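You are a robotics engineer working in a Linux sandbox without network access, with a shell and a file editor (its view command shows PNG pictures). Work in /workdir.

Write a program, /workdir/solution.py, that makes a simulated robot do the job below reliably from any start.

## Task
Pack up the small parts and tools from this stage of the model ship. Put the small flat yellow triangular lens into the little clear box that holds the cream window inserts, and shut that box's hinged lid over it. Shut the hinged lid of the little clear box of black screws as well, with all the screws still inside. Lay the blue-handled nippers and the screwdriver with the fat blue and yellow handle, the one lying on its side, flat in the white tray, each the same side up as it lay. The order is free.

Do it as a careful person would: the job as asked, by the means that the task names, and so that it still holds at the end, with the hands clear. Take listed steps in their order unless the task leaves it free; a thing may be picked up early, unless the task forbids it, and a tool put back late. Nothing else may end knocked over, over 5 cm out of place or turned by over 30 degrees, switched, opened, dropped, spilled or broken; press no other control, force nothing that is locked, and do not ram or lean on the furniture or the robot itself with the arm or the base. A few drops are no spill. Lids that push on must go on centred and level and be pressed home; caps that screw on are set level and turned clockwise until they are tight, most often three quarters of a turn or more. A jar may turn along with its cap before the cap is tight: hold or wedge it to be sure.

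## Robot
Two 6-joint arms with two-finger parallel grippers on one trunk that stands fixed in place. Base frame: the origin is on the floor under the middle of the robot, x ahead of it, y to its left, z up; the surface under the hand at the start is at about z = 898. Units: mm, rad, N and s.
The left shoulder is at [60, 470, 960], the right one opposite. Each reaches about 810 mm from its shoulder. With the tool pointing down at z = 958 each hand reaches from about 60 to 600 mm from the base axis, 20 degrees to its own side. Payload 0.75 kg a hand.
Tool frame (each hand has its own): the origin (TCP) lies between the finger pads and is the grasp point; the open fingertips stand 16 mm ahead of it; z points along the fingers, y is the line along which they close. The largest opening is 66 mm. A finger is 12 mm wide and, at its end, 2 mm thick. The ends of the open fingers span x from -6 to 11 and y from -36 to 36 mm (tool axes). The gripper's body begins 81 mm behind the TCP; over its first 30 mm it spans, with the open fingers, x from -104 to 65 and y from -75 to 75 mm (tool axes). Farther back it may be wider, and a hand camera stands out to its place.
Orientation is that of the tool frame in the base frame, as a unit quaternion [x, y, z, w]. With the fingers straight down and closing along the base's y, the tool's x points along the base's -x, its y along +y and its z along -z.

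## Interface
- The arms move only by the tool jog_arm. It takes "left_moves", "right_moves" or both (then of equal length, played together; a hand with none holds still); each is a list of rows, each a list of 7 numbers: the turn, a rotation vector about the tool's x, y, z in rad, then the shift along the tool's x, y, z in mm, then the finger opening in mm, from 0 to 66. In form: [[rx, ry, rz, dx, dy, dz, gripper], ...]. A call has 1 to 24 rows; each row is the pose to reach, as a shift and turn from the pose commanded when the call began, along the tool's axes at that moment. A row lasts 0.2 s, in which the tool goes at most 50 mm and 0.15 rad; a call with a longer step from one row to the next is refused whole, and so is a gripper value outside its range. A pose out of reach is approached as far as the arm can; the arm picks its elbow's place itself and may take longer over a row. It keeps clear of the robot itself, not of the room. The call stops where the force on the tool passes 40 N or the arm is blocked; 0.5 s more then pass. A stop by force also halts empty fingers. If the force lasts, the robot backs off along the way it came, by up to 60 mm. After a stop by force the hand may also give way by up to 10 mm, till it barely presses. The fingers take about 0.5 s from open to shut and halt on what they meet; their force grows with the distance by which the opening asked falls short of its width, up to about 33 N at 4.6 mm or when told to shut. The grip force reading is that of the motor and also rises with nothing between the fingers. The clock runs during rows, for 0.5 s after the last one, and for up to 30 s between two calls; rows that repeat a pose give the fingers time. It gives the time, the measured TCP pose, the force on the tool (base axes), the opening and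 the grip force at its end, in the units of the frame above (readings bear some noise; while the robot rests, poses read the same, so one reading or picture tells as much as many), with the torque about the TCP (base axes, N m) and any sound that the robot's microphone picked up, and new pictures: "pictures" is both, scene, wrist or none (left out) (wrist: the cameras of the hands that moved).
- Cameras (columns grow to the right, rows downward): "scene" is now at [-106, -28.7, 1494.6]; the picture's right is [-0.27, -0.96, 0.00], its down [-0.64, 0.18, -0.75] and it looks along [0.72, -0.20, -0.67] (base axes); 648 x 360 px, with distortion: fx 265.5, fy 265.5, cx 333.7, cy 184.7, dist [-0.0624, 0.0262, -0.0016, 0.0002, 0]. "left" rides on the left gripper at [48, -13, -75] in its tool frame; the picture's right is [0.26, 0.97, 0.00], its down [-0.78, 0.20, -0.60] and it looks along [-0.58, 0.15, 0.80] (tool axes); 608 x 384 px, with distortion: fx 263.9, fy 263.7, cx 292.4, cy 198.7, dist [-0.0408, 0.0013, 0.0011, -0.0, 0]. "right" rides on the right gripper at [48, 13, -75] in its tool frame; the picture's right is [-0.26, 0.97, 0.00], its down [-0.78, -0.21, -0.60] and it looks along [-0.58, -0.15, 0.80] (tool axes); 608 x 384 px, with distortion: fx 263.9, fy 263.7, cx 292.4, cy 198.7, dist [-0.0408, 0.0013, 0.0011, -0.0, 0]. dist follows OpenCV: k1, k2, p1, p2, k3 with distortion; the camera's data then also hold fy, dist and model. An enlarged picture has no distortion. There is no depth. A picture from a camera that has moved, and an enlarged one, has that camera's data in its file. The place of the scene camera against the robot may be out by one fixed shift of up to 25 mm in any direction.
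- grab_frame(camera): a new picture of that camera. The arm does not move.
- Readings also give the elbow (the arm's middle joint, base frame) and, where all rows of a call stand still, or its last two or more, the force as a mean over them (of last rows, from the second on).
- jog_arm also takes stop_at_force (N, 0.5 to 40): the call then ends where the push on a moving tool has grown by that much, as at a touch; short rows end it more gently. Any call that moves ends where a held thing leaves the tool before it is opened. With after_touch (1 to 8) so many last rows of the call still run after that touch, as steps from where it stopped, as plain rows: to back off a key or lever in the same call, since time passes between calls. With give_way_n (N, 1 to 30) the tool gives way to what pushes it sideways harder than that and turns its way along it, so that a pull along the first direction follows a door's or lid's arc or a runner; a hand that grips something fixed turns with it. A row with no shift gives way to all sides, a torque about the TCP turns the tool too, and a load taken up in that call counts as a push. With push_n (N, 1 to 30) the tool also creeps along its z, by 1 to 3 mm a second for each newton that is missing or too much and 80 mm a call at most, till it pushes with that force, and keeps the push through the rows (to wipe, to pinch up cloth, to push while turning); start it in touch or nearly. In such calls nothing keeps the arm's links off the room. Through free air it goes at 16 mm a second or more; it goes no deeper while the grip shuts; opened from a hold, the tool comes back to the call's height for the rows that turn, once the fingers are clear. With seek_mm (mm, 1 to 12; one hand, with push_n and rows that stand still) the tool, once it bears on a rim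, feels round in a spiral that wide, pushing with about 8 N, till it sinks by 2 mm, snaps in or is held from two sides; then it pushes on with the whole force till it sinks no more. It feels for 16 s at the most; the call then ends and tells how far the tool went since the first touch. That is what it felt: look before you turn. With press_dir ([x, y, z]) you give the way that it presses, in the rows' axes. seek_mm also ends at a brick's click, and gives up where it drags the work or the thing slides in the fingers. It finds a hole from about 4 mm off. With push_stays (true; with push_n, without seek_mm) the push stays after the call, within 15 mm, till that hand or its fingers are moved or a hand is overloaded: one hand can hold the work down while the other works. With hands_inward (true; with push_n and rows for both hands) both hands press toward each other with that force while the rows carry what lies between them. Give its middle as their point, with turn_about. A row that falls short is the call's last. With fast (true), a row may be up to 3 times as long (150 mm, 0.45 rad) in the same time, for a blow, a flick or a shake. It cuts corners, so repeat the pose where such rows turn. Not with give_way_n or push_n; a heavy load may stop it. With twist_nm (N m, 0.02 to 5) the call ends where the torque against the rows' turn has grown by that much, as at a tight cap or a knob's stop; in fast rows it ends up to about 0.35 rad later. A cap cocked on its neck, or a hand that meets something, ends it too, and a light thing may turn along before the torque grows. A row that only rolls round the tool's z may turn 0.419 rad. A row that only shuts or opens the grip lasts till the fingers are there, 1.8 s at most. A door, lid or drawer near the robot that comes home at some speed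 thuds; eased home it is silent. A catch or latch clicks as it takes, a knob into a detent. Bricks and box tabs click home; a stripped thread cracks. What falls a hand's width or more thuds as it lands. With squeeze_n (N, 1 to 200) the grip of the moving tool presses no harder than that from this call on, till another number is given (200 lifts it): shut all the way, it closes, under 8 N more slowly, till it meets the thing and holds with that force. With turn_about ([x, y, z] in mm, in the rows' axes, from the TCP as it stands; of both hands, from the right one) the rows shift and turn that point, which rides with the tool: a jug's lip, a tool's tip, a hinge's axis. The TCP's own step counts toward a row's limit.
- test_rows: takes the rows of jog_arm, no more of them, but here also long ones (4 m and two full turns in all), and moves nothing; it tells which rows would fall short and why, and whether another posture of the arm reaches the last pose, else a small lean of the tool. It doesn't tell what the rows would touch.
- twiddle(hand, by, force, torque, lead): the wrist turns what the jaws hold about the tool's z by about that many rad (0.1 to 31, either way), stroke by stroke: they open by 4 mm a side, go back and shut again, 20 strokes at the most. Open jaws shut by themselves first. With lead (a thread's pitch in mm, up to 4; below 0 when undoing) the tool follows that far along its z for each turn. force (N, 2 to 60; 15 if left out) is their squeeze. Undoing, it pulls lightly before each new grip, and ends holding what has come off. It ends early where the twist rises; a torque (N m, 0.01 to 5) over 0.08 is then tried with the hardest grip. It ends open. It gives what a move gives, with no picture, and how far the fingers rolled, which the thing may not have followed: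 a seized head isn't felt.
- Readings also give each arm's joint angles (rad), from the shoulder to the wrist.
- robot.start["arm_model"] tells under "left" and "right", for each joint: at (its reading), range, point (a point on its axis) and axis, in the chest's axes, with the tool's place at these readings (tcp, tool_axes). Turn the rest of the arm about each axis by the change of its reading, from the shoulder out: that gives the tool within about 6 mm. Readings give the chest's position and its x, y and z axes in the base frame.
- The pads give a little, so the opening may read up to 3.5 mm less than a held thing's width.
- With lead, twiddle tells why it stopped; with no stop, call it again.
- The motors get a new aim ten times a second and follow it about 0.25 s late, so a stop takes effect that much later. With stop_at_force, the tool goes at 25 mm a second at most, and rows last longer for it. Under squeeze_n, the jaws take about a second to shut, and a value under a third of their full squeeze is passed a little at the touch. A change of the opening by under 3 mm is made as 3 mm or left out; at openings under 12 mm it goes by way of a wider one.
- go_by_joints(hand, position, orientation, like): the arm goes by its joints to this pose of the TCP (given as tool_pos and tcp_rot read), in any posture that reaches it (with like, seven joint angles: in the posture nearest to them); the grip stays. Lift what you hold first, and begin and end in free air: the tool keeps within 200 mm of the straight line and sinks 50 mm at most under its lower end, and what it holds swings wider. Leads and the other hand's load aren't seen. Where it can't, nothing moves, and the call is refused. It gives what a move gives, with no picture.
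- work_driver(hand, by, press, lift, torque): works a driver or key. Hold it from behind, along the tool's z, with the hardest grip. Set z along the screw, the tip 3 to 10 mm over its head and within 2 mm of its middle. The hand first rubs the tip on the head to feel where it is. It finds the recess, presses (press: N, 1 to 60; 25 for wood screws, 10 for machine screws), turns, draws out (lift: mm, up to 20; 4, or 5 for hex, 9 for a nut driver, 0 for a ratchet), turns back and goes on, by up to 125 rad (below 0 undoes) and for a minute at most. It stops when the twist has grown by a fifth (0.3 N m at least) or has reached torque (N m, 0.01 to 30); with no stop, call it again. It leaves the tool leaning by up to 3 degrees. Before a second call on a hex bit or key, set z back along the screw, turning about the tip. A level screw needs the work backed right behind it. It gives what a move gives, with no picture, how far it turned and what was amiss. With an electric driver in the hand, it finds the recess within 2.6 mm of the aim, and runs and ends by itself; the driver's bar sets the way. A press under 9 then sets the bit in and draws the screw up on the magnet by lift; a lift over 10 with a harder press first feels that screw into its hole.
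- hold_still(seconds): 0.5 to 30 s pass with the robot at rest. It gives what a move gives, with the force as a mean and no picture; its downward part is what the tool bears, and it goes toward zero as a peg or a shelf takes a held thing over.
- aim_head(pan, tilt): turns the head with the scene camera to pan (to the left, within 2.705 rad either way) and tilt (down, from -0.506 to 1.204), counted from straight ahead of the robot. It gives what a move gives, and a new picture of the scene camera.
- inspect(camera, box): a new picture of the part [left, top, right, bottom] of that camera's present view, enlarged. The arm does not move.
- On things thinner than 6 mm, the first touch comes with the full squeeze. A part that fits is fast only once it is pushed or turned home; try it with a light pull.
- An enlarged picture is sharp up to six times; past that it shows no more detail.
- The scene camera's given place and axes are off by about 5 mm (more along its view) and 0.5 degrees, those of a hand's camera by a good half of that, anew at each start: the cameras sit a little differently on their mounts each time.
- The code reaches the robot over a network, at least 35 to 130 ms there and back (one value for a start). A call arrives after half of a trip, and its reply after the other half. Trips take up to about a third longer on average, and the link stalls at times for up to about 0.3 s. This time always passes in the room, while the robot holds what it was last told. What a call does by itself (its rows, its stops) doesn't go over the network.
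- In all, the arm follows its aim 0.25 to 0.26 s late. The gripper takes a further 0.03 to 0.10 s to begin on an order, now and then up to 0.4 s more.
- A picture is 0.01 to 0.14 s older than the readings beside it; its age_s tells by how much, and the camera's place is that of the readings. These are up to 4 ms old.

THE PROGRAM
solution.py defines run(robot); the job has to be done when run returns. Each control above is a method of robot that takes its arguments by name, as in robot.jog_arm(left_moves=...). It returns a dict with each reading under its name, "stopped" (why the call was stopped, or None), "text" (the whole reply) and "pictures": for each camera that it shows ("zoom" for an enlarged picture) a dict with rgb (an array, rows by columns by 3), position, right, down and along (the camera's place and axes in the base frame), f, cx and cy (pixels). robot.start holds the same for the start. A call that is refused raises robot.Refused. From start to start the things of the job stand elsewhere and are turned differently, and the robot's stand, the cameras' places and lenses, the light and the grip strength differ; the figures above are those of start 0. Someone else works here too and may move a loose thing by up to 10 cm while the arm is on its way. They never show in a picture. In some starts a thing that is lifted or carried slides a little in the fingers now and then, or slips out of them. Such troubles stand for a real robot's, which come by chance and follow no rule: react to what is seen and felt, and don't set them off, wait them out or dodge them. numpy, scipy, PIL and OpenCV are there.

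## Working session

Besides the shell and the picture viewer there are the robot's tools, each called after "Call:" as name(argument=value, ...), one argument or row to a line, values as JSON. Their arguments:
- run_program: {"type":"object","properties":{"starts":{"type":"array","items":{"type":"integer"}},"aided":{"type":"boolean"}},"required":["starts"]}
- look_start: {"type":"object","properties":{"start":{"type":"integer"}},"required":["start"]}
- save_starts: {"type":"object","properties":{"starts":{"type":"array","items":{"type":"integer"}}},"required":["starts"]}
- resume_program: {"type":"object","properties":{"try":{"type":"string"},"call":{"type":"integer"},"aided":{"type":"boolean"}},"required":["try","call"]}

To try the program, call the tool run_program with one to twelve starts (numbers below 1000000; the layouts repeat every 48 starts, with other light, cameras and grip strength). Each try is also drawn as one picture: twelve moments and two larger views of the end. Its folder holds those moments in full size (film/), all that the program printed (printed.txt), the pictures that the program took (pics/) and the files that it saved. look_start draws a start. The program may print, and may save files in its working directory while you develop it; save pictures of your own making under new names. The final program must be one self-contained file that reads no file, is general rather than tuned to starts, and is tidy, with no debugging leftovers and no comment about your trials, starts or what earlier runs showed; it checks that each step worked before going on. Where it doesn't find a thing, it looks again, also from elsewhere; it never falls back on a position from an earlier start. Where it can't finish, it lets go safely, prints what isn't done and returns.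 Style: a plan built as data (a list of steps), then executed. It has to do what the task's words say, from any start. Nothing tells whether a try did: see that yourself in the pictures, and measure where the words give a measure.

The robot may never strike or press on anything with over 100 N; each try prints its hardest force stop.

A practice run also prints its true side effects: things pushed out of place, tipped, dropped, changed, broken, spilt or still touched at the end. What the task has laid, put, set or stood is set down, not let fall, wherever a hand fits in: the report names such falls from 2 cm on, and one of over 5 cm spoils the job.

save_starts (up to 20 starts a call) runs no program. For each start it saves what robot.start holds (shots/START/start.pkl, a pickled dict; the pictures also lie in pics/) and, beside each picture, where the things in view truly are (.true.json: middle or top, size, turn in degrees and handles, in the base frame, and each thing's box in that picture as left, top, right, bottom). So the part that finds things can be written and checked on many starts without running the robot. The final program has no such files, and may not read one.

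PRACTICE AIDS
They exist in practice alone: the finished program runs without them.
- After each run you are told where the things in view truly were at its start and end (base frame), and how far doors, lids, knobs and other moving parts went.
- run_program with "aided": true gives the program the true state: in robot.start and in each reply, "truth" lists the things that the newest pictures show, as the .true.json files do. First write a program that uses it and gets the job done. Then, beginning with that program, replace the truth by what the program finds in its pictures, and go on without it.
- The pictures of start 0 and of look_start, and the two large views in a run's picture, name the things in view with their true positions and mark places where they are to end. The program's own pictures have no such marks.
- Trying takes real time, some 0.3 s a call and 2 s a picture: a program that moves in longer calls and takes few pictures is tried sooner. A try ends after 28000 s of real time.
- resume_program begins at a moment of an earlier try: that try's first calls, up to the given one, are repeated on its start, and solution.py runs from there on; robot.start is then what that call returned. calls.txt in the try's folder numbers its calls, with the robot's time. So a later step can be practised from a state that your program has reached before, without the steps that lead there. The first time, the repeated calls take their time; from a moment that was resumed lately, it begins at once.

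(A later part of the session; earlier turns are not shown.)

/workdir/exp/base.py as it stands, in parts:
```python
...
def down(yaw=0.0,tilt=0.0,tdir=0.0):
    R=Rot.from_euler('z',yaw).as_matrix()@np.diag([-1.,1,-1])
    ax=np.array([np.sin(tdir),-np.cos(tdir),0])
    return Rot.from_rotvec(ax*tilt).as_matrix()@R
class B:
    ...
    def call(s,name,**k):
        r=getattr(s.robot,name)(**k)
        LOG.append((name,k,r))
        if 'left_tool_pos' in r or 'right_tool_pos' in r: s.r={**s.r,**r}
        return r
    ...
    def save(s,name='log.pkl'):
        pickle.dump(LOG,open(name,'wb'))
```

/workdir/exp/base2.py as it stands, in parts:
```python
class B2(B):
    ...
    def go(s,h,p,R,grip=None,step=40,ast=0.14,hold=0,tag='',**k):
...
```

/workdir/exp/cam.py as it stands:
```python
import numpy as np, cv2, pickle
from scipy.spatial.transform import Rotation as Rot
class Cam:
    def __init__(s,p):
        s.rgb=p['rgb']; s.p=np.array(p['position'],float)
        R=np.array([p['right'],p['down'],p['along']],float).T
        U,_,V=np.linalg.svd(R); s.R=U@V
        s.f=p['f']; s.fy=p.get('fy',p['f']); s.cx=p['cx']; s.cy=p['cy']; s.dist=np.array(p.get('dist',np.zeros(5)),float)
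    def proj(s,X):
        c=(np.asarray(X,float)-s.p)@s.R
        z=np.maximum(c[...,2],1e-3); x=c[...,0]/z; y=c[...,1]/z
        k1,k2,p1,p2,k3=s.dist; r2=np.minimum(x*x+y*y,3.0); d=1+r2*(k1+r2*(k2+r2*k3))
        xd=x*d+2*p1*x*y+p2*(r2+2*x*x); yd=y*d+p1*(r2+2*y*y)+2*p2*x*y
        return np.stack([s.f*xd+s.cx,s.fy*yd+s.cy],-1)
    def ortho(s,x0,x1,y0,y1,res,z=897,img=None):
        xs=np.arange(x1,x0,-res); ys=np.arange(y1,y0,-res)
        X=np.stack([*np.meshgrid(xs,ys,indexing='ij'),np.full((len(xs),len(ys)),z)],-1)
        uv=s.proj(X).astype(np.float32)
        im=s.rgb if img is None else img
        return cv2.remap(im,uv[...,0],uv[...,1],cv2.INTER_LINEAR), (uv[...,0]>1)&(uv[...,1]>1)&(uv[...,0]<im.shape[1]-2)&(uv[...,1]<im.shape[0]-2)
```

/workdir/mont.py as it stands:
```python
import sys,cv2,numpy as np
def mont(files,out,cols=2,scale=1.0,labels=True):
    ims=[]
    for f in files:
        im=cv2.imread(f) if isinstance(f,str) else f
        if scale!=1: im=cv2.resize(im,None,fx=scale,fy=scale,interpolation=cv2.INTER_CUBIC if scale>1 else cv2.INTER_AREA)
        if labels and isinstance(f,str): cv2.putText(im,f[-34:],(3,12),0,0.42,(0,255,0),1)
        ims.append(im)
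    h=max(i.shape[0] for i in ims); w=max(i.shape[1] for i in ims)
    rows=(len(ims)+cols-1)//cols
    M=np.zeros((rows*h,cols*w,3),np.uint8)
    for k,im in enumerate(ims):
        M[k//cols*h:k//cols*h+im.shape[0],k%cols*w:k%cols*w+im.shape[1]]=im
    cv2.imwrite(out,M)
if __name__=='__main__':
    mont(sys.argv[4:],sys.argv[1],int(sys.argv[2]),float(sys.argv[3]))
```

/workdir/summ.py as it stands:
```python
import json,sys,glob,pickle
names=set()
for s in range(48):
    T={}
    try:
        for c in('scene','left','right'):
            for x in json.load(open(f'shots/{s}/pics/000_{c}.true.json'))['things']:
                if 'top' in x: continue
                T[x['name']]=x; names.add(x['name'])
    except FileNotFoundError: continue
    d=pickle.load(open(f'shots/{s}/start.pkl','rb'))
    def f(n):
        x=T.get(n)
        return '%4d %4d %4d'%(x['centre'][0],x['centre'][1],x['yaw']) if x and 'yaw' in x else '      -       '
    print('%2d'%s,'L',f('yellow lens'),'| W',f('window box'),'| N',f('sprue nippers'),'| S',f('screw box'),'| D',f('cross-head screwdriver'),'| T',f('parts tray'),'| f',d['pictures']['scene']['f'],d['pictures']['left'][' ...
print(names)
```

```bash
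cd /workdir; cat $(ls -d runs/*/ | tail -1)printed.txt
```

```text
   1.1 wait       r e [ 0.4 -0.2  0.1] dq [-1  0  1  3  2  1] tau [-0.2   0.92  1.86 -0.01  0.84 -0.01] F [-2.2, -4.8, -4.5] 
   3.0 big        r e [ 2.   1.6 -1.3] dq [  2 -14  12  -5  -7   1] tau [ 0.37 -1.03 -3.39  0.09 -1.55 -0.01] F [7.4, 6.2, 4.5] 
   4.2 wait       r e [ 1.7  1.5 -3.6] dq [  2 -14   5  -5   2   2] tau [ 0.02 -0.93 -3.79 -0.08 -1.88  0.01] F [9.3, 6.5, 4.4] 
   5.3 wait       r e [ 1.6  1.3 -3.7] dq [  2 -14   5  -5   2   2] tau [-0.05 -0.92 -3.47 -0.08 -1.65  0.  ] F [8.5, 5.7, 4.3] 
   6.9 wait       r e [ 1.5  1.2 -3.9] dq [  2 -12   4  -5   3   2] tau [ 0.33 -0.61 -2.93  0.11 -1.5  -0.01] F [7.0, 5.8, 3.2] 
   9.5 wait       r e [ 1.4  1.  -4. ] dq [  3 -12   2  -7   3   2] tau [ 0.13 -0.52 -2.56  0.02 -1.33  0.02] F [6.3, 4.8, 2.7] 
  14.2 wait       r e [ 1.2  0.8 -3.9] dq [  3 -12   2  -7   3   2] tau [ 0.32 -0.12 -1.68  0.1  -0.98  0.01] F [4.3, 4.0, 1.3] 
  22.8 wait       r e [ 1.1  0.6 -3.7] dq [  3 -10   0  -7   5   2] tau [ 0.27  0.44 -0.81  0.11 -0.7   0.03] F [3.0, 3.0, -0.4] 
  23.6 [0, 0, -20] r e [2.1 1.1 4.8] dq [ 3  4 12 -7 -5  2] tau [-0.36 -1.87 -2.46 -0.21 -0.47  0.  ] F [3.8, 1.5, 5.9] 
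  24.7 wait       r e [1.9 1.2 4. ] dq [ 3  4  8 -7 -1  2] tau [-0.06 -1.59 -1.9  -0.07 -0.19 -0.02] F [2.4, 1.4, 5.2] 
  25.6 [0, 0, -5] r e [1.  0.6 4.9] dq [ 3  8  6 -7 -3  2] tau [-0.12 -1.75 -2.35 -0.08 -0.41  0.01] F [3.4, 2.0, 5.7] 
  26.7 wait       r e [1.  0.7 4.6] dq [ 3  8  6 -7 -1  2] tau [-0.15 -1.47 -1.55 -0.08 -0.02  0.03] F [1.7, 0.8, 4.8] 
  27.5 [0, 0, -2] r e [1.  0.8 5.6] dq [ 3 10  8 -7 -4  2] tau [-0.56 -2.28 -2.36 -0.3  -0.14  0.02] F [2.9, 0.3, 7.0] 
  28.6 wait       r e [1.  0.8 5.2] dq [ 3  8  8 -7 -2  2] tau [-0.52 -1.74 -1.63 -0.28  0.04  0.  ] F [1.9, -0.3, 5.4] 
  29.5 [0, 0, 2]  r e [0.9 0.8 3.1] dq [ 3  6  3 -7  4  2] tau [ 0.16 -1.21 -0.52  0.05  0.19 -0.01] F [-1.4, -0.5, 2.8] 
  30.6 wait       r e [0.5 0.9 2.8] dq [ 3  6  1 -7  4  2] tau [-0.17 -0.76  0.04 -0.19  0.38 -0.04] F [-1.5, -1.7, 1.7] 
  31.4 [0, 0, 5]  r e [-0.8 -0.2 -1.2] dq [ 2  2 -7 -7  6  2] tau [-0.18  1.52  4.45 -0.16  1.99 -0.03] F [-9.5, -7.2, -5.5] 
  32.6 wait       r e [-0.6  0.  -0.9] dq [ 2  2 -6 -7  6  2] tau [-0.07  1.23  3.62 -0.1   1.58 -0.01] F [-7.9, -5.7, -4.6] 
  33.4 [0, 0, 5]  r e [-1.1 -0.2 -3.7] dq [ 2 -2 -9 -7  8  2] tau [ 0.05  1.9   4.12 -0.08  1.58 -0.02] F [-8.1, -5.5, -6.4] 
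  34.5 wait       r e [-0.4  0.3 -1.7] dq [ 2 -2 -4 -7  4  2] tau [-0.32  1.73  3.89 -0.2   1.5   0.01] F [-7.3, -6.0, -6.0] 
  35.4 [0, 0, 5]  r e [-0.7  0.  -4.3] dq [ 2 -5 -8 -7  8  2] tau [-0.11  1.9   3.46 -0.14  1.1  -0.01] F [-6.0, -4.5, -6.4] 
  36.5 wait       r e [-0.6  0.2 -4. ] dq [ 2 -5 -8 -7  6  2] tau [-0.16  1.7   3.16 -0.17  1.01 -0.  ] F [-5.5, -4.3, -5.8] 
  37.3 [0, 0, 5]  r e [-0.7 -0.1 -6.3] dq [  2  -9 -10  -7   8   2] tau [-0.3   2.49  3.72 -0.22  0.98  0.01] F [-5.2, -4.5, -7.9] 
  38.4 wait       r e [-0.7  0.  -5.9] dq [  2  -9 -10  -7   8   2] tau [ 0.4   1.84  2.14  0.15  0.29 -0.  ] F [-3.0, -0.8, -5.7] 
  39.3 [0, 0, 5]  r e [-1.2 -0.5 -8.8] dq [  2 -10 -16  -7  12   2] tau [ 0.07  2.34  2.7  -0.02  0.34  0.01] F [-3.1, -1.9, -7.3] 
  40.4 wait       r e [-1.1 -0.4 -8.3] dq [  2 -10 -14  -7  10   2] tau [-0.12  2.19  2.36 -0.11  0.2   0.03] F [-2.2, -1.8, -6.8] 
  41.2 [10, 0, 0] r e [-2.8 -0.6  1. ] dq [  2  15 -17  -7  11   2] tau [0.24 1.04 4.78 0.07 2.52 0.01] F [-12.5, -7.6, -5.2] 
  42.4 wait       r e [-2.  -0.4  1.2] dq [  2  13 -13  -7  11   2] tau [0.31 0.94 4.7  0.11 2.53 0.03] F [-12.6, -7.4, -4.9] 
  43.2 [10, 0, 0] r e [-2.7 -0.9  2. ] dq [  2  17 -15  -7   9   2] tau [0.35 1.33 5.17 0.16 2.74 0.07] F [-13.5, -7.5, -5.8] 
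  44.3 wait       r e [-2.2 -0.7  2.2] dq [  2  15 -12  -7   9   2] tau [ 0.32  1.14  4.54  0.07  2.41 -0.01] F [-11.9, -6.8, -5.1] 
  45.2 [-5, 0, 0] r e [ 1.8 -0.9  1. ] dq [ 7  1  3 -7  2  9] tau [-0.46 -1.3  -2.78 -0.25 -1.13 -0.01] F [6.3, 2.7, 4.5] 
  46.3 wait       r e [ 1.  -0.3  0.6] dq [ 5  1  1 -7  2  8] tau [-0.55 -1.04 -2.35 -0.28 -1.01 -0.03] F [5.7, 2.0, 3.6] 
  47.1 [-5, 0, 0] r e [ 2.  -0.6 -4.3] dq [  7 -13   4  -7   0  11] tau [-0.29 -0.95 -4.46 -0.15 -2.38 -0.02] F [12.0, 7.0, 4.6] 
  48.3 wait       r e [ 1.8 -0.7 -4.5] dq [  7 -13   3  -7   0  11] tau [-0.11 -0.33 -3.73 -0.08 -2.2  -0.08] F [11.0, 6.7, 2.9] 
  49.1 [-5, 0, 0] r e [ 1.9  0.3 -8.5] dq [  5 -24   3  -7   1   8] tau [-0.02 -0.3  -5.27 -0.02 -3.31 -0.02] F [15.3, 10.2, 3.1] 
  50.2 wait       r e [ 1.6  0.3 -8.6] dq [  5 -22   1  -7   1   8] tau [-0.42  0.08 -4.77 -0.21 -3.15 -0.02] F [15.2, 8.9, 2.1] 
  51.0 [-5, 0, 0] r e [ 2.1  0.2 -8.1] dq [  7 -24   5  -7   0   9] tau [-0.09 -0.07 -5.22 -0.08 -3.38 -0.07] F [15.7, 10.2, 2.6] 
  52.2 wait       r e [ 1.8  0.1 -8.1] dq [  5 -22   4  -7   0   8] tau [-0.45 -0.29 -5.1  -0.23 -3.15 -0.03] F [15.3, 9.0, 3.2] 
  53.0 y40        r e [-2.1 -3.3  2.3] dq [  7  20 -20  -7   9   7] tau [-0.07  1.24  4.98 -0.03  2.69 -0.02] F [-11.7, -9.7, -5.5] 
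  53.8 same       r e [-1.8 -1.9  2.8] dq [  5  16 -13  -7   7   6] tau [-0.8   1.27  4.94 -0.4   2.64 -0.05] F [-10.4, -11.1, -5.6] 
  55.5 same       r e [-1.6 -1.6  3.1] dq [  3  15 -11  -7   5   6] tau [-0.04  1.21  4.48  0.01  2.4  -0.06] F [-10.3, -8.7, -5.1] 
  56.3 back       r e [ 0.9  3.  -7.4] dq [ -2 -26   9  -7  -2  -1] tau [ 0.33 -0.39 -5.16  0.2  -3.19  0.01] F [14.0, 10.8, 3.3] 
  58.0 grip       r e [ 1.   1.3 -6.9] dq [  2 -19   2  -9   3   2] tau [-0.16 -0.19 -4.48 -0.13 -2.76 -0.01] F [13.2, 8.6, 2.8] 
  59.6 wait       r e [ 0.8  1.2 -6.9] dq [  2 -19   0  -9   3   2] tau [-0.23  0.15 -3.85 -0.17 -2.5   0.  ] F [12.2, 7.7, 1.8] 
  60.6 joints     r e [-0.8 -2.2 -5. ] dq [  2  -4 -13   0   3 -10] tau [-0.12  0.94  4.95  0.02  2.79  0.05] F [-11.4, -10.8, -5.4] 
  61.7 wait       r e [-0.9 -1.8 -4.9] dq [  0  -4 -11   0   1  -7] tau [-0.29  1.01  4.21 -0.07  2.22  0.05] F [-9.0, -9.2, -5.2] 
  62.9 wait       r e [-0.9 -1.7 -4.9] dq [  0  -5 -10   0   1  -7] tau [-0.05  0.69  3.61  0.01  1.96  0.02] F [-8.4, -7.9, -4.2] 
  65.5 wait       r e [-0.7 -1.4 -4.7] dq [ 0 -5 -8  0  1 -7] tau [-0.18  0.51  3.04 -0.01  1.69  0.09] F [-7.1, -6.9, -3.4] 
  66.3 same       r e [-0.7 -1.3 -4.6] dq [ 0 -5 -8  0  1 -7] tau [-0.07  0.09  2.69 -0.02  1.65  0.01] F [-7.1, -6.8, -2.4] 
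```

```bash
cd /workdir; cat > exp/e3.py <<'E'
def tiles(b):
    r=b.call('aim_head',pan=0.0,tilt=0.85)
    cam=Cam(r['pictures']['scene']); H,W=cam.rgb.shape[:2]
    w=W*cam.f/1300; hh=w*H/W
    for x,ys in((540,(270,-30,-330)),(290,(250,-20,-290))):
        for y in ys:
            u,v=cam.proj([x,y,897])
            b.call('inspect',camera='scene',box=[int(u-w/2),int(v-hh/2),int(u+w/2),int(v+hh/2)])
def run(robot):
    np.set_printoptions(precision=2,suppress=True,linewidth=170)
    b=B2(robot)
    try:
        b.go('left',[210,430,1110],down()); b.go('right',[210,-430,1110],down())
        tiles(b)
        for h,s in(('right',-1),('left',1)):
            rad=lambda p:np.arctan2(p[1]-470*s,p[0]-60)
            for p,yaw,tilt in(([380,250*s,1080],0,0),([380,250*s,1000],0,0),([380,250*s,1000],0.8,0),([380,250*s,1000],-0.8,0),([380,250*s,1000],-1.6*s,0),([380,250*s,1000],0,0),
                     ([450,100*s,1010],0,0),([450,100*s,1010],-0.7*s,0.3),([480,0,1010],-0.8*s,0.5),([350,50*s,1010],0,0),([330,360*s,1010],0,0),([330,360*s,940],0,0),([330,360*s,970],0,0)):
                b.go(h,p,down(yaw,tilt,rad(p)),pictures='wrist',hold=2)
            b.go(h,[330,360*s,970],down(),grip=25,pictures='wrist',hold=3)
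            b.go(h,[210,430*s,1110],down(),grip=66)
    finally:
        b.save()
E
cat exp/kin.py exp/cam.py exp/base.py exp/base2.py exp/e3.py > solution.py
```

```text
(no output)
```

Call:
run_program(
  starts=[0,1,3,12],
  aided=true,
)

```text
start 0: the program ran to its end; ended at 74 s after 39 calls; force stops 0; side effects: none; picture: runs/006_start0/film.png
truly, at the start (base frame, mm): yellow lens middle [396.0, 116.0, 898.0], turned 36.0 degrees; window box middle [477.0, 83.0, 905.0], turned 158.0 degrees; window box lid middle [463.0, 47.0, 939.0], turned to 105.0 degrees (shut 0.0, open 150.0); screw box lid middle [477.0, -110.0, 938.0], turned to 105.0 degrees (shut 0.0, open 178.0); sprue nippers middle [560.0, -130.0, 902.0], turned -90.0 degrees; parts tray top [480.0, -260.0, 900.0], turned 0.0 degrees; cross-head screwdriver middle [371.0, -170.0, 910.0], turned -17.0 degrees; screw box middle [440.0, -110.0, 905.0], turned -90.0 degrees; window insert middle [458.0, 75.0, 903.0], turned -28.0 degrees; window insert middle [470.0, 70.0, 903.0], turned -63.0 degrees; window insert middle [477.0, 85.0, 903.0], turned -113.0 degrees; window insert middle [481.0, 97.0, 903.0], turned -27.0 degrees; window insert middle [485.0, 64.0, 903.0], turned -69.0 degrees; nipper handle middle [515.0, -139.0, 901.0], turned to -0.0 degrees (shut 0.0, open 16.0); parts tray middle [480.0, -260.0, 907.0], turned 0.0 degrees; strip of black tape middle [599.0, -261.0, 900.0], turned -90.0 degrees
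truly, at the end (base frame, mm): window box middle [477.0, 83.0, 905.0], turned 158.0 degrees; window box lid middle [463.0, 47.0, 939.0], turned to 105.0 degrees (shut 0.0, open 150.0); screw box lid middle [477.0, -110.0, 938.0], turned to 105.0 degrees (shut 0.0, open 178.0); sprue nippers middle [560.0, -130.0, 902.0], turned -90.0 degrees; parts tray top [480.0, -260.0, 900.0], turned 0.0 degrees; cross-head screwdriver middle [371.0, -170.0, 910.0], turned -17.0 degrees; bridge deck middle [398.0, 613.0, 907.0], turned -90.0 degrees; parts tray middle [480.0, -260.0, 907.0], turned 0.0 degrees; water bottle cap middle [400.0, 810.0, 1051.0], turned -90.0 degrees; pipette middle [593.0, 408.0, 905.0], turned 8.0 degrees; model holder stand middle [610.0, -542.0, 930.0], turned -90.0 degrees; metal ship frame middle [385.0, -780.0, 903.0], turned -90.0 degrees; work light key middle [623.0, 443.0, 936.0], slid to -0.0 (shut 0.0, open 1.0); water bottle middle [400.0, 810.0, 976.0], turned -90.0 degrees; screw box middle [440.0, -110.0, 905.0], turned -90.0 degrees
truly, parts that move: window box lid turns from 0 (shut) to 150 (open) degrees: 105 at the start, 105 to 105 on the way, 105 at the end; screw box lid turns from 0 (shut) to 178 (open) degrees: 105 at the start, 105 to 105 on the way, 105 at the end; nipper handle turns from 0 (shut) to 16 (open) degrees: -0 at the start, -0 to -0 on the way, -0 at the end; work light key slides from 0 (shut) to 1 (open) mm: -0 at the start, -0 to -0 on the way, -0 at the end; lamp remote key slides from 0 (shut) to 1 (open) mm: -0 at the start, -0 to -0 on the way, -0 at the end; work light dimmer key slides from 0 (shut) to 1 (open) mm: -0 at the start, -0 to -0 on the way, -0 at the end
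 -2.36  0.03] F [12.9, 5.0, 3.7] 
  37.3            r e [1.1 3.  4.9] dq [  0  10   7 -14   0   6] tau [ 0.28 -1.63 -1.62  0.13  0.29  0.03] F [-0.1, 1.1, 6.8] 
  38.6            r e [-1.8  1.2 -8.9] dq [  3 -20 -10 -12   9   7] tau [-0.07  2.36  1.47 -0.1  -0.94 -0.01] F [2.4, 0.7, -9.5] 
  40.2            r e [-1.5  1.5 -8.1] dq [  3 -18 -10 -16   9   9] tau [ 0.58  1.67  0.38  0.28 -1.06  0.01] F [2.9, 3.4, -6.6] 
  41.9            r e [ 2.9 -0.1 -6.4] dq [ 24  -7 -17 -17  19  20] tau [ 0.19  1.23  1.63  0.19 -0.74  0.04] F [1.8, 2.0, -7.6] 
  44.3            l e [0.4 0.7 2. ] dq [ 7  3  3 -9  0  4] tau [-0.14  1.06  4.82 -0.04  2.8  -0.06] F [-12.4, 9.1, -8.3] 
  45.8            l e [-0.1  0.4  7.5] dq [  5  13   9  -9 -10   4] tau [-0.28 -1.66 -1.55 -0.01  0.11  0.04] F [1.4, -0.2, 5.4] 
  48.0            l e [-0.3  0.1  5. ] dq [ 5 11  2 -8 -2  8] tau [-0.18 -0.99 -0.51  0.01  0.31 -0.04] F [-0.3, 0.9, 2.9] 
  51.5            l e [-0.3  0.1  4.4] dq [ 3  9  1 -7 -1 -4] tau [-0.1  -0.79  0.71  0.09  0.9   0.04] F [-3.8, 2.8, 1.4] 
  53.7            l e [-0.2  0.   4.1] dq [ 3  9  2 -8  0 -3] tau [-0.05 -0.68  0.67  0.14  0.61  0.06] F [-3.7, 2.5, 0.5] 
  57.1            l e [-0.7  0.4  2.5] dq [  5   9  -5 -10   5  13] tau [-0.17 -0.16  1.36 -0.19  0.91 -0.05] F [-4.1, 3.5, -0.6] 
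  59.2            l e [-0.4  1.4  2.7] dq [  5  20 -29  -9  19   6] tau [-0.34  3.51  6.63 -0.05  5.56 -0.07] F [-21.1, 21.0, -10.2] 
  61.4            l e [ -0.3  -1.5 -15.4] dq [ -2 -31   4   0  -6  -7] tau [ 0.93 -0.43 -5.82  0.26 -4.51  0.02] F [16.6, -18.3, 3.1] 
  63.1            l e [-1.3  4.3  3.5] dq [  5  18 -20  -5  -1  -3] tau [-1.19  1.81  5.75 -0.25  5.2   0.03] F [-15.3, 19.9, -4.4] 
  65.5            l e [  2.7  -0.1 -13.9] dq [  3 -30   3   3  -1   6] tau [-0.18  0.35 -3.45 -0.22 -3.88 -0.06] F [10.4, -14.1, -0.2] 
  68.2            l e [ 0.5 -2.2 -1.8] dq [  1 -14   7 -10  -5   6] tau [ 0.37 -0.15 -4.61  0.16 -2.74  0.01] F [13.0, -6.8, 3.5] 
  69.6            l e [ 0.  -1.7  6.4] dq [  3  16   5 -12  -7   9] tau [ 0.32 -1.5  -1.47  0.12  0.37 -0.03] F [-0.2, -1.0, 6.6] 
  70.8            l e [-1.4 -1.3 -6.6] dq [  3 -18  -4 -12   3   9] tau [ 0.31  2.05  1.27  0.13 -0.85  0.02] F [1.6, -1.9, -8.3] 
  72.5            l e [-1.1 -1.3 -5.9] dq [  3 -17  -3 -12   3   9] tau [ 0.23  1.99  0.67  0.09 -1.09  0.01] F [3.4, -2.3, -7.7] 
  74.1            l e [ 3.6  2.6 -4.9] dq [ 40 -12 -11 -16  13  35] tau [ 0.26  0.95  1.25  0.31 -0.69  0.04] F [1.4, -2.3, -6.2]

start 1: the program ran to its end; ended at 73 s after 39 calls; force stops 0; side effects: none; picture: runs/006_start1/film.png
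truly, at the start (base frame, mm): yellow lens middle [381.0, 66.0, 898.0], turned 81.0 degrees; window box middle [364.0, -34.0, 905.0], turned -90.0 degrees; window box lid middle [402.0, -34.0, 939.0], turned to 105.0 degrees (shut 0.0, open 150.0); screw box lid middle [427.0, -110.0, 938.0], turned to 105.0 degrees (shut 0.0, open 178.0); sprue nippers middle [478.0, -36.0, 901.0], turned -111.0 degrees; parts tray top [430.0, -260.0, 900.0], turned 0.0 degrees; cross-head screwdriver middle [321.0, -170.0, 910.0], turned -17.0 degrees; window insert middle [350.0, -21.0, 903.0], turned 78.0 degrees; window insert middle [363.0, -19.0, 903.0], turned 13.0 degrees; small screw middle [373.0, -126.0, 903.0], turned 139.0 degrees; window insert middle [350.0, -35.0, 903.0], turned 84.0 degrees; small screw middle [382.0, -126.0, 903.0], turned -31.0 degrees; small screw middle [374.0, -118.0, 903.0], turned -78.0 degrees; window insert middle [362.0, -34.0, 903.0], turned -1.0 degrees; small screw middle [381.0, -118.0, 903.0], turned 148.0 degrees; small screw middle [373.0, -110.0, 903.0], turned 164.0 degrees
truly, at the end (base frame, mm): yellow lens middle [381.0, 66.0, 898.0], turned 81.0 degrees; window box middle [364.0, -34.0, 905.0], turned -90.0 degrees; window box lid middle [402.0, -34.0, 939.0], turned to 105.0 degrees (shut 0.0, open 150.0); screw box lid middle [427.0, -110.0, 938.0], turned to 105.0 degrees (shut 0.0, open 178.0); sprue nippers middle [478.0, -36.0, 901.0], turned -111.0 degrees; parts tray top [430.0, -260.0, 900.0], turned 0.0 degrees; cross-head screwdriver middle [321.0, -170.0, 910.0], turned -17.0 degrees; bridge deck middle [348.0, 613.0, 907.0], turned -90.0 degrees; parts tray middle [430.0, -260.0, 907.0], turned 0.0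 degrees; white charging plug middle [526.0, 469.0, 900.0], turned 180.0 degrees; pipette middle [543.0, 408.0, 905.0], turned 8.0 degrees; model holder stand middle [560.0, -542.0, 930.0], turned -90.0 degrees; work light key middle [573.0, 443.0, 936.0], slid to -0.0 (shut 0.0, open 1.0); small screw middle [373.0, -126.0, 903.0], turned 139.0 degrees; small screw middle [382.0, -126.0, 903.0], turned -31.0 degrees; small screw middle [374.0, -118.0, 903.0], turned -78.0 degrees
truly, parts that move: window box lid turns from 0 (shut) to 150 (open) degrees: 105 at the start, 105 to 105 on the way, 105 at the end; screw box lid turns from 0 (shut) to 178 (open) degrees: 105 at the start, 105 to 105 on the way, 105 at the end; work light key slides from 0 (shut) to 1 (open) mm: -0 at the start, -0 to -0 on the way, -0 at the end; nipper handle turns from 0 (shut) to 16 (open) degrees: -0 at the start, -0 to -0 on the way, -0 at the end; tweezers leg turns from 0 (shut) to 5 (open) degrees: -0 at the start, -0 to -0 on the way, -0 at the end; lamp remote key slides from 0 (shut) to 1 (open) mm: -0 at the start, -0 to -0 on the way, -0 at the end; remote number 9 key slides from 0 (shut) to 1 (open) mm: -0 at the start, -0 to -0 on the way, -0 at the end; remote number 8 key slides from 0 (shut) to 1 (open) mm: -0 at the start, -0 to -0 on the way, -0 at the end
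, 7.4, 3.4] 
  36.8            r e [-0.5  1.2  4. ] dq [ 1 14  0 -7  0  4] tau [-0.16 -1.89 -2.16 -0.2   0.1  -0.02] F [1.4, -0.1, 7.7] 
  38.0            r e [-3.4  0.  -8.3] dq [  1 -13 -16  -7   8   4] tau [ 0.01  2.47  1.95 -0.05 -0.7   0.02] F [1.2, 0.6, -9.9] 
  39.6            r e [-2.7  0.  -7.7] dq [  3 -13 -14  -9   8   6] tau [ 0.12  2.38  1.67 -0.06 -0.69 -0.01] F [1.7, 1.1, -9.1] 
  41.3            r e [ 2.5 -1.4 -5.8] dq [ 26  -9 -16 -12  13  24] tau [ 0.26  1.08  1.68  0.23 -0.65  0.04] F [1.0, 2.2, -7.6] 
  43.7            l e [-2.2  3.4  1.4] dq [ 12  20 -22 -16  12  10] tau [-0.42  1.65  5.7  -0.16  2.99 -0.06] F [-13.2, 10.5, -10.6] 
  45.1            l e [0.3 0.5 7.1] dq [  9  17   1 -16   0   9] tau [-0.6  -2.11 -2.31 -0.18 -0.17  0.03] F [3.1, -0.3, 6.8] 
  47.4            l e [-0.2  0.2  4.4] dq [  7  12   1 -13   0   8] tau [-0.45 -1.14 -0.43 -0.33  0.6  -0.01] F [-0.4, 1.7, 3.7] 
  50.8            l e [-0.5  0.   3.7] dq [  7  10  -1 -14   1   8] tau [ 0.29 -0.18  0.03  0.06  0.15 -0.  ] F [-0.9, -0.3, 0.5] 
  53.0            l e [-0.1  0.1  3.4] dq [  8   9   0 -13   2   9] tau [ 0.09 -1.21 -1.86  0.05 -0.35  0.03] F [2.8, -2.3, 4.5] 
  56.5            l e [-0.1  0.   2.9] dq [  5  10  -3 -12   3  15] tau [ 0.34 -1.4  -2.33  0.07 -0.68 -0.03] F [3.4, -3.3, 4.8] 
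  58.5            l e [-0.3  1.4  3.9] dq [  5  18 -19 -11  12   8] tau [ 0.17  4.48  7.64  0.07  6.23 -0.04] F [-24.0, 22.4, -12.3] 
  60.7            l e [  0.1  -2.3 -13.4] dq [ -2 -29   6  -5  -6  -3] tau [ 0.41 -1.86 -6.94  0.06 -4.81  0.02] F [17.8, -18.2, 5.9] 
  62.4            l e [-0.3  2.9  2.4] dq [  6  10  -9 -10  -3   1] tau [ 0.12  3.95  7.75 -0.08  6.09 -0.05] F [-20.0, 22.0, -8.7] 
  64.8            l e [  3.4  -0.9 -12.2] dq [  4 -26   5   3   4   6] tau [-0.29 -1.81 -7.03 -0.21 -6.21 -0.02] F [17.3, -23.7, 5.0] 
  67.4            l e [ 0.6 -1.6 -2.9] dq [  5 -14   3 -16  -1   7] tau [ 0.3  -0.31 -4.81  0.17 -2.52  0.02] F [13.2, -6.6, 4.8] 
  68.9            l e [ 0.8 -2.1  5.4] dq [  5  14   5 -17  -1   9] tau [ 0.28 -1.6  -2.03  0.14 -0.01  0.02] F [1.2, -1.6, 6.6] 
  70.1            l e [-2.8 -0.3 -8.3] dq [  7 -15 -16 -17   9  11] tau [ 0.11  2.46  2.69 -0.05 -0.15 -0.  ] F [-1.2, 0.1, -9.7] 
  71.7            l e [-2.4 -0.5 -7.4] dq [  8 -13 -14 -19   9  12] tau [ 0.46  2.43  1.9   0.21 -0.52 -0.  ] F [0.7, -2.0, -9.1] 
  73.3            l e [ 1.   0.8 -5.7] dq [ 29  -2 -18 -17  12  24] tau [ 0.22  1.04  2.05  0.34 -0.41  0.04] F [0.0, -1.8, -8.3]

start 3: the program ran to its end; ended at 70 s after 39 calls; force stops 0; side effects: none; picture: runs/006_start3/film.png
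truly, at the start (base frame, mm): yellow lens middle [475.0, -8.0, 898.0], turned 131.0 degrees; window box middle [372.0, 25.0, 905.0], turned -137.0 degrees; window box lid middle [398.0, -3.0, 939.0], turned to 105.0 degrees (shut 0.0, open 150.0); screw box lid middle [477.0, -60.0, 938.0], turned to 105.0 degrees (shut 0.0, open 178.0); sprue nippers middle [560.0, -80.0, 902.0], turned -90.0 degrees; parts tray top [480.0, -210.0, 900.0], turned 0.0 degrees; cross-head screwdriver middle [371.0, -120.0, 910.0], turned -17.0 degrees; window insert middle [353.0, 24.0, 903.0], turned -13.0 degrees; window insert middle [361.0, 35.0, 903.0], turned 38.0 degrees; window insert middle [360.0, 16.0, 903.0], turned -9.0 degrees; window insert middle [372.0, 44.0, 903.0], turned 31.0 degrees; window insert middle [371.0, 26.0, 903.0], turned -48.0 degrees; window insert middle [382.0, 36.0, 903.0], turned -33.0 degrees; window insert middle [371.0, 5.0, 903.0], turned 37.0 degrees; window insert middle [381.0, 13.0, 903.0], turned 2.0 degrees; window insert middle [392.0, 24.0, 903.0], turned -4.0 degrees
truly, at the end (base frame, mm): window box middle [372.0, 25.0, 905.0], turned -137.0 degrees; window box lid middle [398.0, -3.0, 939.0], turned to 105.0 degrees (shut 0.0, open 150.0); screw box lid middle [477.0, -60.0, 938.0], turned to 105.0 degrees (shut 0.0, open 178.0); sprue nippers middle [560.0, -80.0, 902.0], turned -90.0 degrees; parts tray top [480.0, -210.0, 900.0], turned 0.0 degrees; cross-head screwdriver middle [371.0, -120.0, 910.0], turned -17.0 degrees; bridge deck middle [398.0, 663.0, 907.0], turned -90.0 degrees; metal ship frame middle [385.0, -730.0, 903.0], turned -90.0 degrees; parts tray middle [480.0, -210.0, 907.0], turned 0.0 degrees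; model holder stand middle [610.0, -492.0, 930.0], turned -90.0 degrees; pipette middle [593.0, 458.0, 905.0], turned 8.0 degrees
truly, parts that move: window box lid turns from 0 (shut) to 150 (open) degrees: 105 at the start, 105 to 105 on the way, 105 at the end; screw box lid turns from 0 (shut) to 178 (open) degrees: 105 at the start, 105 to 105 on the way, 105 at the end; nipper handle turns from 0 (shut) to 16 (open) degrees: -0 at the start, -0 to -0 on the way, -0 at the end; lamp remote key slides from 0 (shut) to 1 (open) mm: -0 at the start, -0 to -0 on the way, -0 at the end; work light key slides from 0 (shut) to 1 (open) mm: -0 at the start, -0 to -0 on the way, -0 at the end; tweezers leg turns from 0 (shut) to 5 (open) degrees: -0 at the start, -0 to -0 on the way, -0 at the end
 0.  ] F [11.5, 5.3, 3.8] 
  35.1            r e [0.7 1.8 4.5] dq [ 1 10  7 -9 -3  4] tau [ 0.12 -1.64 -1.62 -0.06  0.34 -0.06] F [0.2, 0.3, 7.0] 
  36.2            r e [-3.2 -0.1 -7.4] dq [  1 -11 -14  -9   5   4] tau [-0.13  2.28  1.56 -0.18 -0.85 -0.02] F [2.1, 0.3, -9.3] 
  37.8            r e [-2.9  0.4 -6.2] dq [  1  -8 -14 -10   5   6] tau [ 0.4   1.56  0.09  0.15 -1.02 -0.02] F [3.8, 3.0, -5.6] 
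  39.4            r e [ 0.1  0.9 -5.7] dq [  4  -2 -20  -9  12   2] tau [ 0.31  1.02  1.43  0.33 -0.69  0.05] F [1.2, 2.7, -6.8] 
  41.7            l e [-3.1  3.6  1.3] dq [  9  18 -20 -12   5   6] tau [-0.51  1.52  5.49 -0.2   2.91 -0.02] F [-12.8, 10.4, -10.1] 
  43.1            l e [1.3 0.8 5.2] dq [  9  10   4 -12  -2   6] tau [-0.04 -2.29 -2.75  0.08 -0.37  0.02] F [3.2, -2.1, 7.4] 
  45.2            l e [0.4 0.4 4.1] dq [  7   8   3 -11  -2  15] tau [ 0.12 -1.52 -1.78 -0.07 -0.09 -0.05] F [2.0, -1.6, 5.3] 
  48.6            l e [-0.1  0.5  3.1] dq [  7   7  -1 -10  -2   6] tau [-0.   -0.27  0.11 -0.07  0.05  0.02] F [-1.1, 0.7, 0.0] 
  50.7            l e [-0.1  0.1  2.9] dq [  5   7   0 -11   2   6] tau [-0.07 -1.22 -1.44 -0.09 -0.25  0.04] F [1.6, -1.0, 3.7] 
  54.1            l e [-0.1  0.4  2.5] dq [  5   8  -3 -10   2   9] tau [ 0.37 -0.97 -1.05  0.25 -0.2  -0.01] F [0.4, -1.4, 2.7] 
  56.1            l e [-0.3  0.8  3.6] dq [ 5  8 -3 -8  1  4] tau [ 0.01  4.97  7.9   0.06  6.29 -0.06] F [-24.3, 23.1, -13.4] 
  58.2            l e [  0.   -1.6 -13.5] dq [ -2 -29   8  -3 -10  -1] tau [ 0.74 -1.58 -6.97  0.15 -4.93 -0.02] F [18.2, -19.3, 5.6] 
  59.8            l e [-3.5  3.5  0.3] dq [  2  19 -32  -9   4  -4] tau [-0.17  3.56  7.54 -0.    6.16  0.03] F [-18.7, 21.4, -7.2] 
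  62.1            l e [  3.5  -1.4 -12.3] dq [  3 -28   7   3   2   6] tau [-0.33 -1.6  -6.97 -0.24 -6.33 -0.01] F [17.4, -23.8, 4.4] 
  64.7            l e [ 0.7 -1.9 -2.6] dq [  3 -12   3 -12  -1   6] tau [ 0.27 -0.44 -4.54  0.07 -2.25 -0.03] F [12.1, -5.9, 5.1] 
  66.1            l e [ 0.2 -2.8  5.5] dq [  0  14   5 -14  -3   7] tau [-0.31 -1.76 -2.39 -0.3  -0.07 -0.05] F [2.7, 0.2, 7.4] 
  67.2            l e [-3.  -1.7 -6.7] dq [  0 -13 -11 -14   3   6] tau [ 0.    2.66  2.68 -0.1  -0.38 -0.01] F [-0.4, 0.2, -10.7] 
  68.8            l e [-2.9 -2.  -5.6] dq [  0 -11  -9 -14   3   6] tau [ 0.27  1.82  1.01  0.04 -0.81 -0.03] F [1.9, -1.7, -7.3] 
  70.3            l e [ 0.4 -0.4 -3.8] dq [ 24  -5 -11 -21   3  19] tau [ 0.18  1.36  2.31  0.14 -0.64  0.04] F [0.9, -1.8, -9.8]

start 12: the program ran to its end; ended at 73 s after 39 calls; force stops 0; side effects: none; picture: runs/006_start12/film.png
truly, at the start (base frame, mm): yellow lens middle [375.0, 178.0, 898.0], turned 78.0 degrees; window box middle [265.0, 97.0, 905.0], turned -150.0 degrees; window box lid middle [285.0, 64.0, 939.0], turned to 105.0 degrees (shut 0.0, open 150.0); screw box lid middle [427.0, -60.0, 938.0], turned to 105.0 degrees (shut 0.0, open 178.0); sprue nippers middle [510.0, -80.0, 902.0], turned -90.0 degrees; parts tray top [430.0, -210.0, 900.0], turned 0.0 degrees; cross-head screwdriver middle [321.0, -120.0, 910.0], turned -17.0 degrees; window insert middle [269.0, 116.0, 903.0], turned 18.0 degrees; window insert middle [257.0, 109.0, 903.0], turned 25.0 degrees; window insert middle [277.0, 106.0, 903.0], turned -46.0 degrees; window insert middle [246.0, 101.0, 903.0], turned -26.0 degrees; window insert middle [264.0, 98.0, 903.0], turned -61.0 degrees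; window insert middle [251.0, 91.0, 903.0], turned -22.0 degrees; window insert middle [284.0, 92.0, 903.0], turned -17.0 degrees; window insert middle [271.0, 83.0, 903.0], turned -11.0 degrees; window insert middle [260.0, 78.0, 903.0], turned 24.0 degrees
truly, at the end (base frame, mm): yellow lens middle [375.0, 178.0, 898.0], turned 78.0 degrees; window box middle [265.0, 97.0, 905.0], turned -150.0 degrees; window box lid middle [285.0, 64.0, 939.0], turned to 105.0 degrees (shut 0.0, open 150.0); screw box lid middle [427.0, -60.0, 938.0], turned to 105.0 degrees (shut 0.0, open 178.0); sprue nippers middle [510.0, -80.0, 902.0], turned -90.0 degrees; parts tray top [430.0, -210.0, 900.0], turned 0.0 degrees; cross-head screwdriver middle [321.0, -120.0, 910.0], turned -17.0 degrees; port frame screw middle [254.0, -686.0, 913.0], turned to 0.0 degrees (shut 0.0, open 3240.0); bridge deck middle [348.0, 663.0, 907.0], turned -90.0 degrees; parts tray middle [430.0, -210.0, 907.0], turned 0.0 degrees; pipette middle [543.0, 458.0, 905.0], turned 8.0 degrees; white charging plug middle [527.0, 519.0, 900.0], turned 180.0 degrees; model holder stand middle [560.0, -492.0, 930.0], turned -90.0 degrees; metal ship frame middle [335.0, -730.0, 903.0], turned -90.0 degrees; starboard frame screw middle [254.0, -774.0, 913.0], turned to 0.0 degrees (shut 0.0, open 3240.0); cable clip middle [557.0, 355.0, 906.0], turned -62.0 degrees
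truly, parts that move: window box lid turns from 0 (shut) to 150 (open) degrees: 105 at the start, 105 to 105 on the way, 105 at the end; screw box lid turns from 0 (shut) to 178 (open) degrees: 105 at the start, 105 to 105 on the way, 105 at the end; nipper handle turns from 0 (shut) to 16 (open) degrees: -0 at the start, -0 to -0 on the way, -0 at the end; tweezers leg turns from 0 (shut) to 5 (open) degrees: -0 at the start, -0 to -0 on the way, -0 at the end; lamp remote key slides from 0 (shut) to 1 (open) mm: -0 at the start, -0 to -0 on the way, -0 at the end; work light key slides from 0 (shut) to 1 (open) mm: -0 at the start, -0 to -0 on the way, -0 at the end; remote number 9 key slides from 0 (shut) to 1 (open) mm: -0 at the start, -0 to -0 on the way, -0 at the end; remote number 8 key slides from 0 (shut) to 1 (open) mm: -0 at the start, -0 to -0 on the way, -0 at the end
0.43 -0.39 -4.11  0.23 -2.06  0.02] F [10.7, 6.0, 4.5] 
  36.1            r e [1.9 1.2 4.3] dq [ 1  7  7 -5  0  4] tau [-0.29 -1.46 -1.82 -0.34  0.04 -0.08] F [1.9, -0.6, 6.1] 
  37.3            r e [-1.9  0.  -7.5] dq [  1 -15 -12  -5   9   4] tau [ 0.14  2.21  2.13 -0.02 -0.35 -0.04] F [-0.2, 0.3, -8.8] 
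  39.0            r e [-2.  -0.1 -6.4] dq [  5 -13 -11 -10   5   9] tau [ 0.28  1.95  2.13  0.1  -0.22  0.01] F [-1.2, 0.6, -8.0] 
  40.6            r e [ 2.   0.3 -5.6] dq [ 13  -4 -16  -9  15  10] tau [ 0.22  1.11  2.14  0.23 -0.37  0.04] F [0.0, 1.7, -8.5] 
  43.0            l e [-2.1  0.7  1.5] dq [  3  11  -8 -10   3   3] tau [-0.22  1.6   5.09 -0.04  2.61 -0.02] F [-11.8, 8.9, -9.7] 
  44.4            l e [-1.1 -0.8  5.8] dq [  2  14   4 -10  -5   2] tau [-0.29 -1.96 -1.95 -0.05  0.   -0.01] F [2.0, -0.4, 6.3] 
  46.6            l e [-0.7  0.4  3.5] dq [ 2 10  0 -4 -2  3] tau [ 0.27 -1.03 -0.41  0.07  0.55  0.02] F [-1.3, 0.0, 3.4] 
  50.0            l e [-0.1  0.1  3. ] dq [ 3  8 -1 -9  2  3] tau [ 0.31 -0.52  0.42  0.06  0.79  0.03] F [-2.7, 0.8, 1.7] 
  52.3            l e [-0.1  0.3  2.8] dq [ 4  7  0 -8  2 -3] tau [-0.61 -0.47  0.73 -0.14  0.52  0.06] F [-2.6, 3.5, 0.0] 
  55.7            l e [0.  0.3 2.5] dq [ 3  8 -1 -7  2  4] tau [ 0.38 -0.5   0.31  0.18  0.61 -0.04] F [-2.4, 0.6, 1.4] 
  57.7            l e [1.2 1.4 3. ] dq [ 5  4  7 -4 -2  2] tau [-0.01  4.06  6.92  0.07  5.77 -0.06] F [-22.2, 21.1, -11.3] 
  59.9            l e [  0.7  -1.  -15.9] dq [  0 -31   1   2  -1  -8] tau [ 0.3  -1.28 -6.44 -0.02 -4.66 -0.01] F [17.6, -17.5, 4.6] 
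  61.6            l e [-1.2  3.5 -0.1] dq [  4  17 -26  -3   7  -1] tau [-0.17  2.81  6.56 -0.13  5.42 -0.01] F [-17.4, 19.7, -6.3] 
  64.0            l e [  3.6  -2.1 -14.3] dq [  3 -36  16   1  -1   4] tau [ 0.2  -1.86 -6.84  0.17 -5.81  0.01] F [16.4, -24.3, 5.7] 
  66.6            l e [ 0.9 -1.5 -2.4] dq [  1 -14   5  -7  -3   2] tau [ 0.49  0.2  -3.35  0.24 -2.05  0.01] F [10.1, -6.0, 2.1] 
  68.0            l e [ 1.  -1.2  5.5] dq [ 1 14  5 -9 -3  2] tau [ 0.14 -1.97 -2.17  0.01  0.13 -0.01] F [0.8, -0.8, 7.9] 
  69.2            l e [-2.8  0.1 -7.9] dq [  3 -13 -16  -9  10   4] tau [ 0.12  2.37  2.18  0.03 -0.5  -0.  ] F [0.1, -0.5, -9.6] 
  70.9            l e [-2.5  0.1 -6.4] dq [  3 -10 -14  -9  10   4] tau [ 0.13  1.68  0.55 -0.07 -0.92 -0.04] F [3.1, -1.6, -6.5] 
  72.5            l e [ 0.   0.7 -6.2] dq [ 24  -2 -21 -16  10  19] tau [ 0.1   0.98  1.61  0.17 -0.51  0.03] F [0.9, -1.1, -7.0]
```

```bash
cd /workdir; ls runs; ls runs/006_start0/pics/*.png | tr '\n' ' ' | sed 's#runs/006_start0/pics/##g'; python3 mont.py v/a.png 4 0.7 runs/006_start{1,3}/pics/00{4,5,6,8}_zoom.png runs/006_start{1,12}/pics/0{10,16,21,34}_{right,left}.png 2>&1 | tail -1
```

```text
003_start1
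004_start0
005_start0
006_start0
006_start1
006_start12
006_start3
000_left.png 000_right.png 000_scene.png 003_scene.png 004_zoom.png 005_zoom.png 006_zoom.png 007_zoom.png 008_zoom.png 009_zoom.png 010_right.png 011_right.png 012_right.png 014_right.png 015_right.png 017_right.png 018_right.png 020_right.png 021_right.png 022_right.png 024_right.png 025_right.png 026_right.png 028_right.png 030_left.png 032_left.png 033_left.png 034_left.png 036_left.png 037_left.png 039_left.png 040_left.png 041_left.png 043_left.png 044_left.png 046_left.png 047_left.png 048_left.png 
```

```bash
cd /workdir; python3 mont.py v/a.png 4 0.7 runs/006_start{1,3}/pics/00{4,5,6,8}_zoom.png runs/006_start{1,12}/pics/0{10,21,25}_right.png runs/006_start{1,12}/pics/046_left.png
```

```text
(no output)
```

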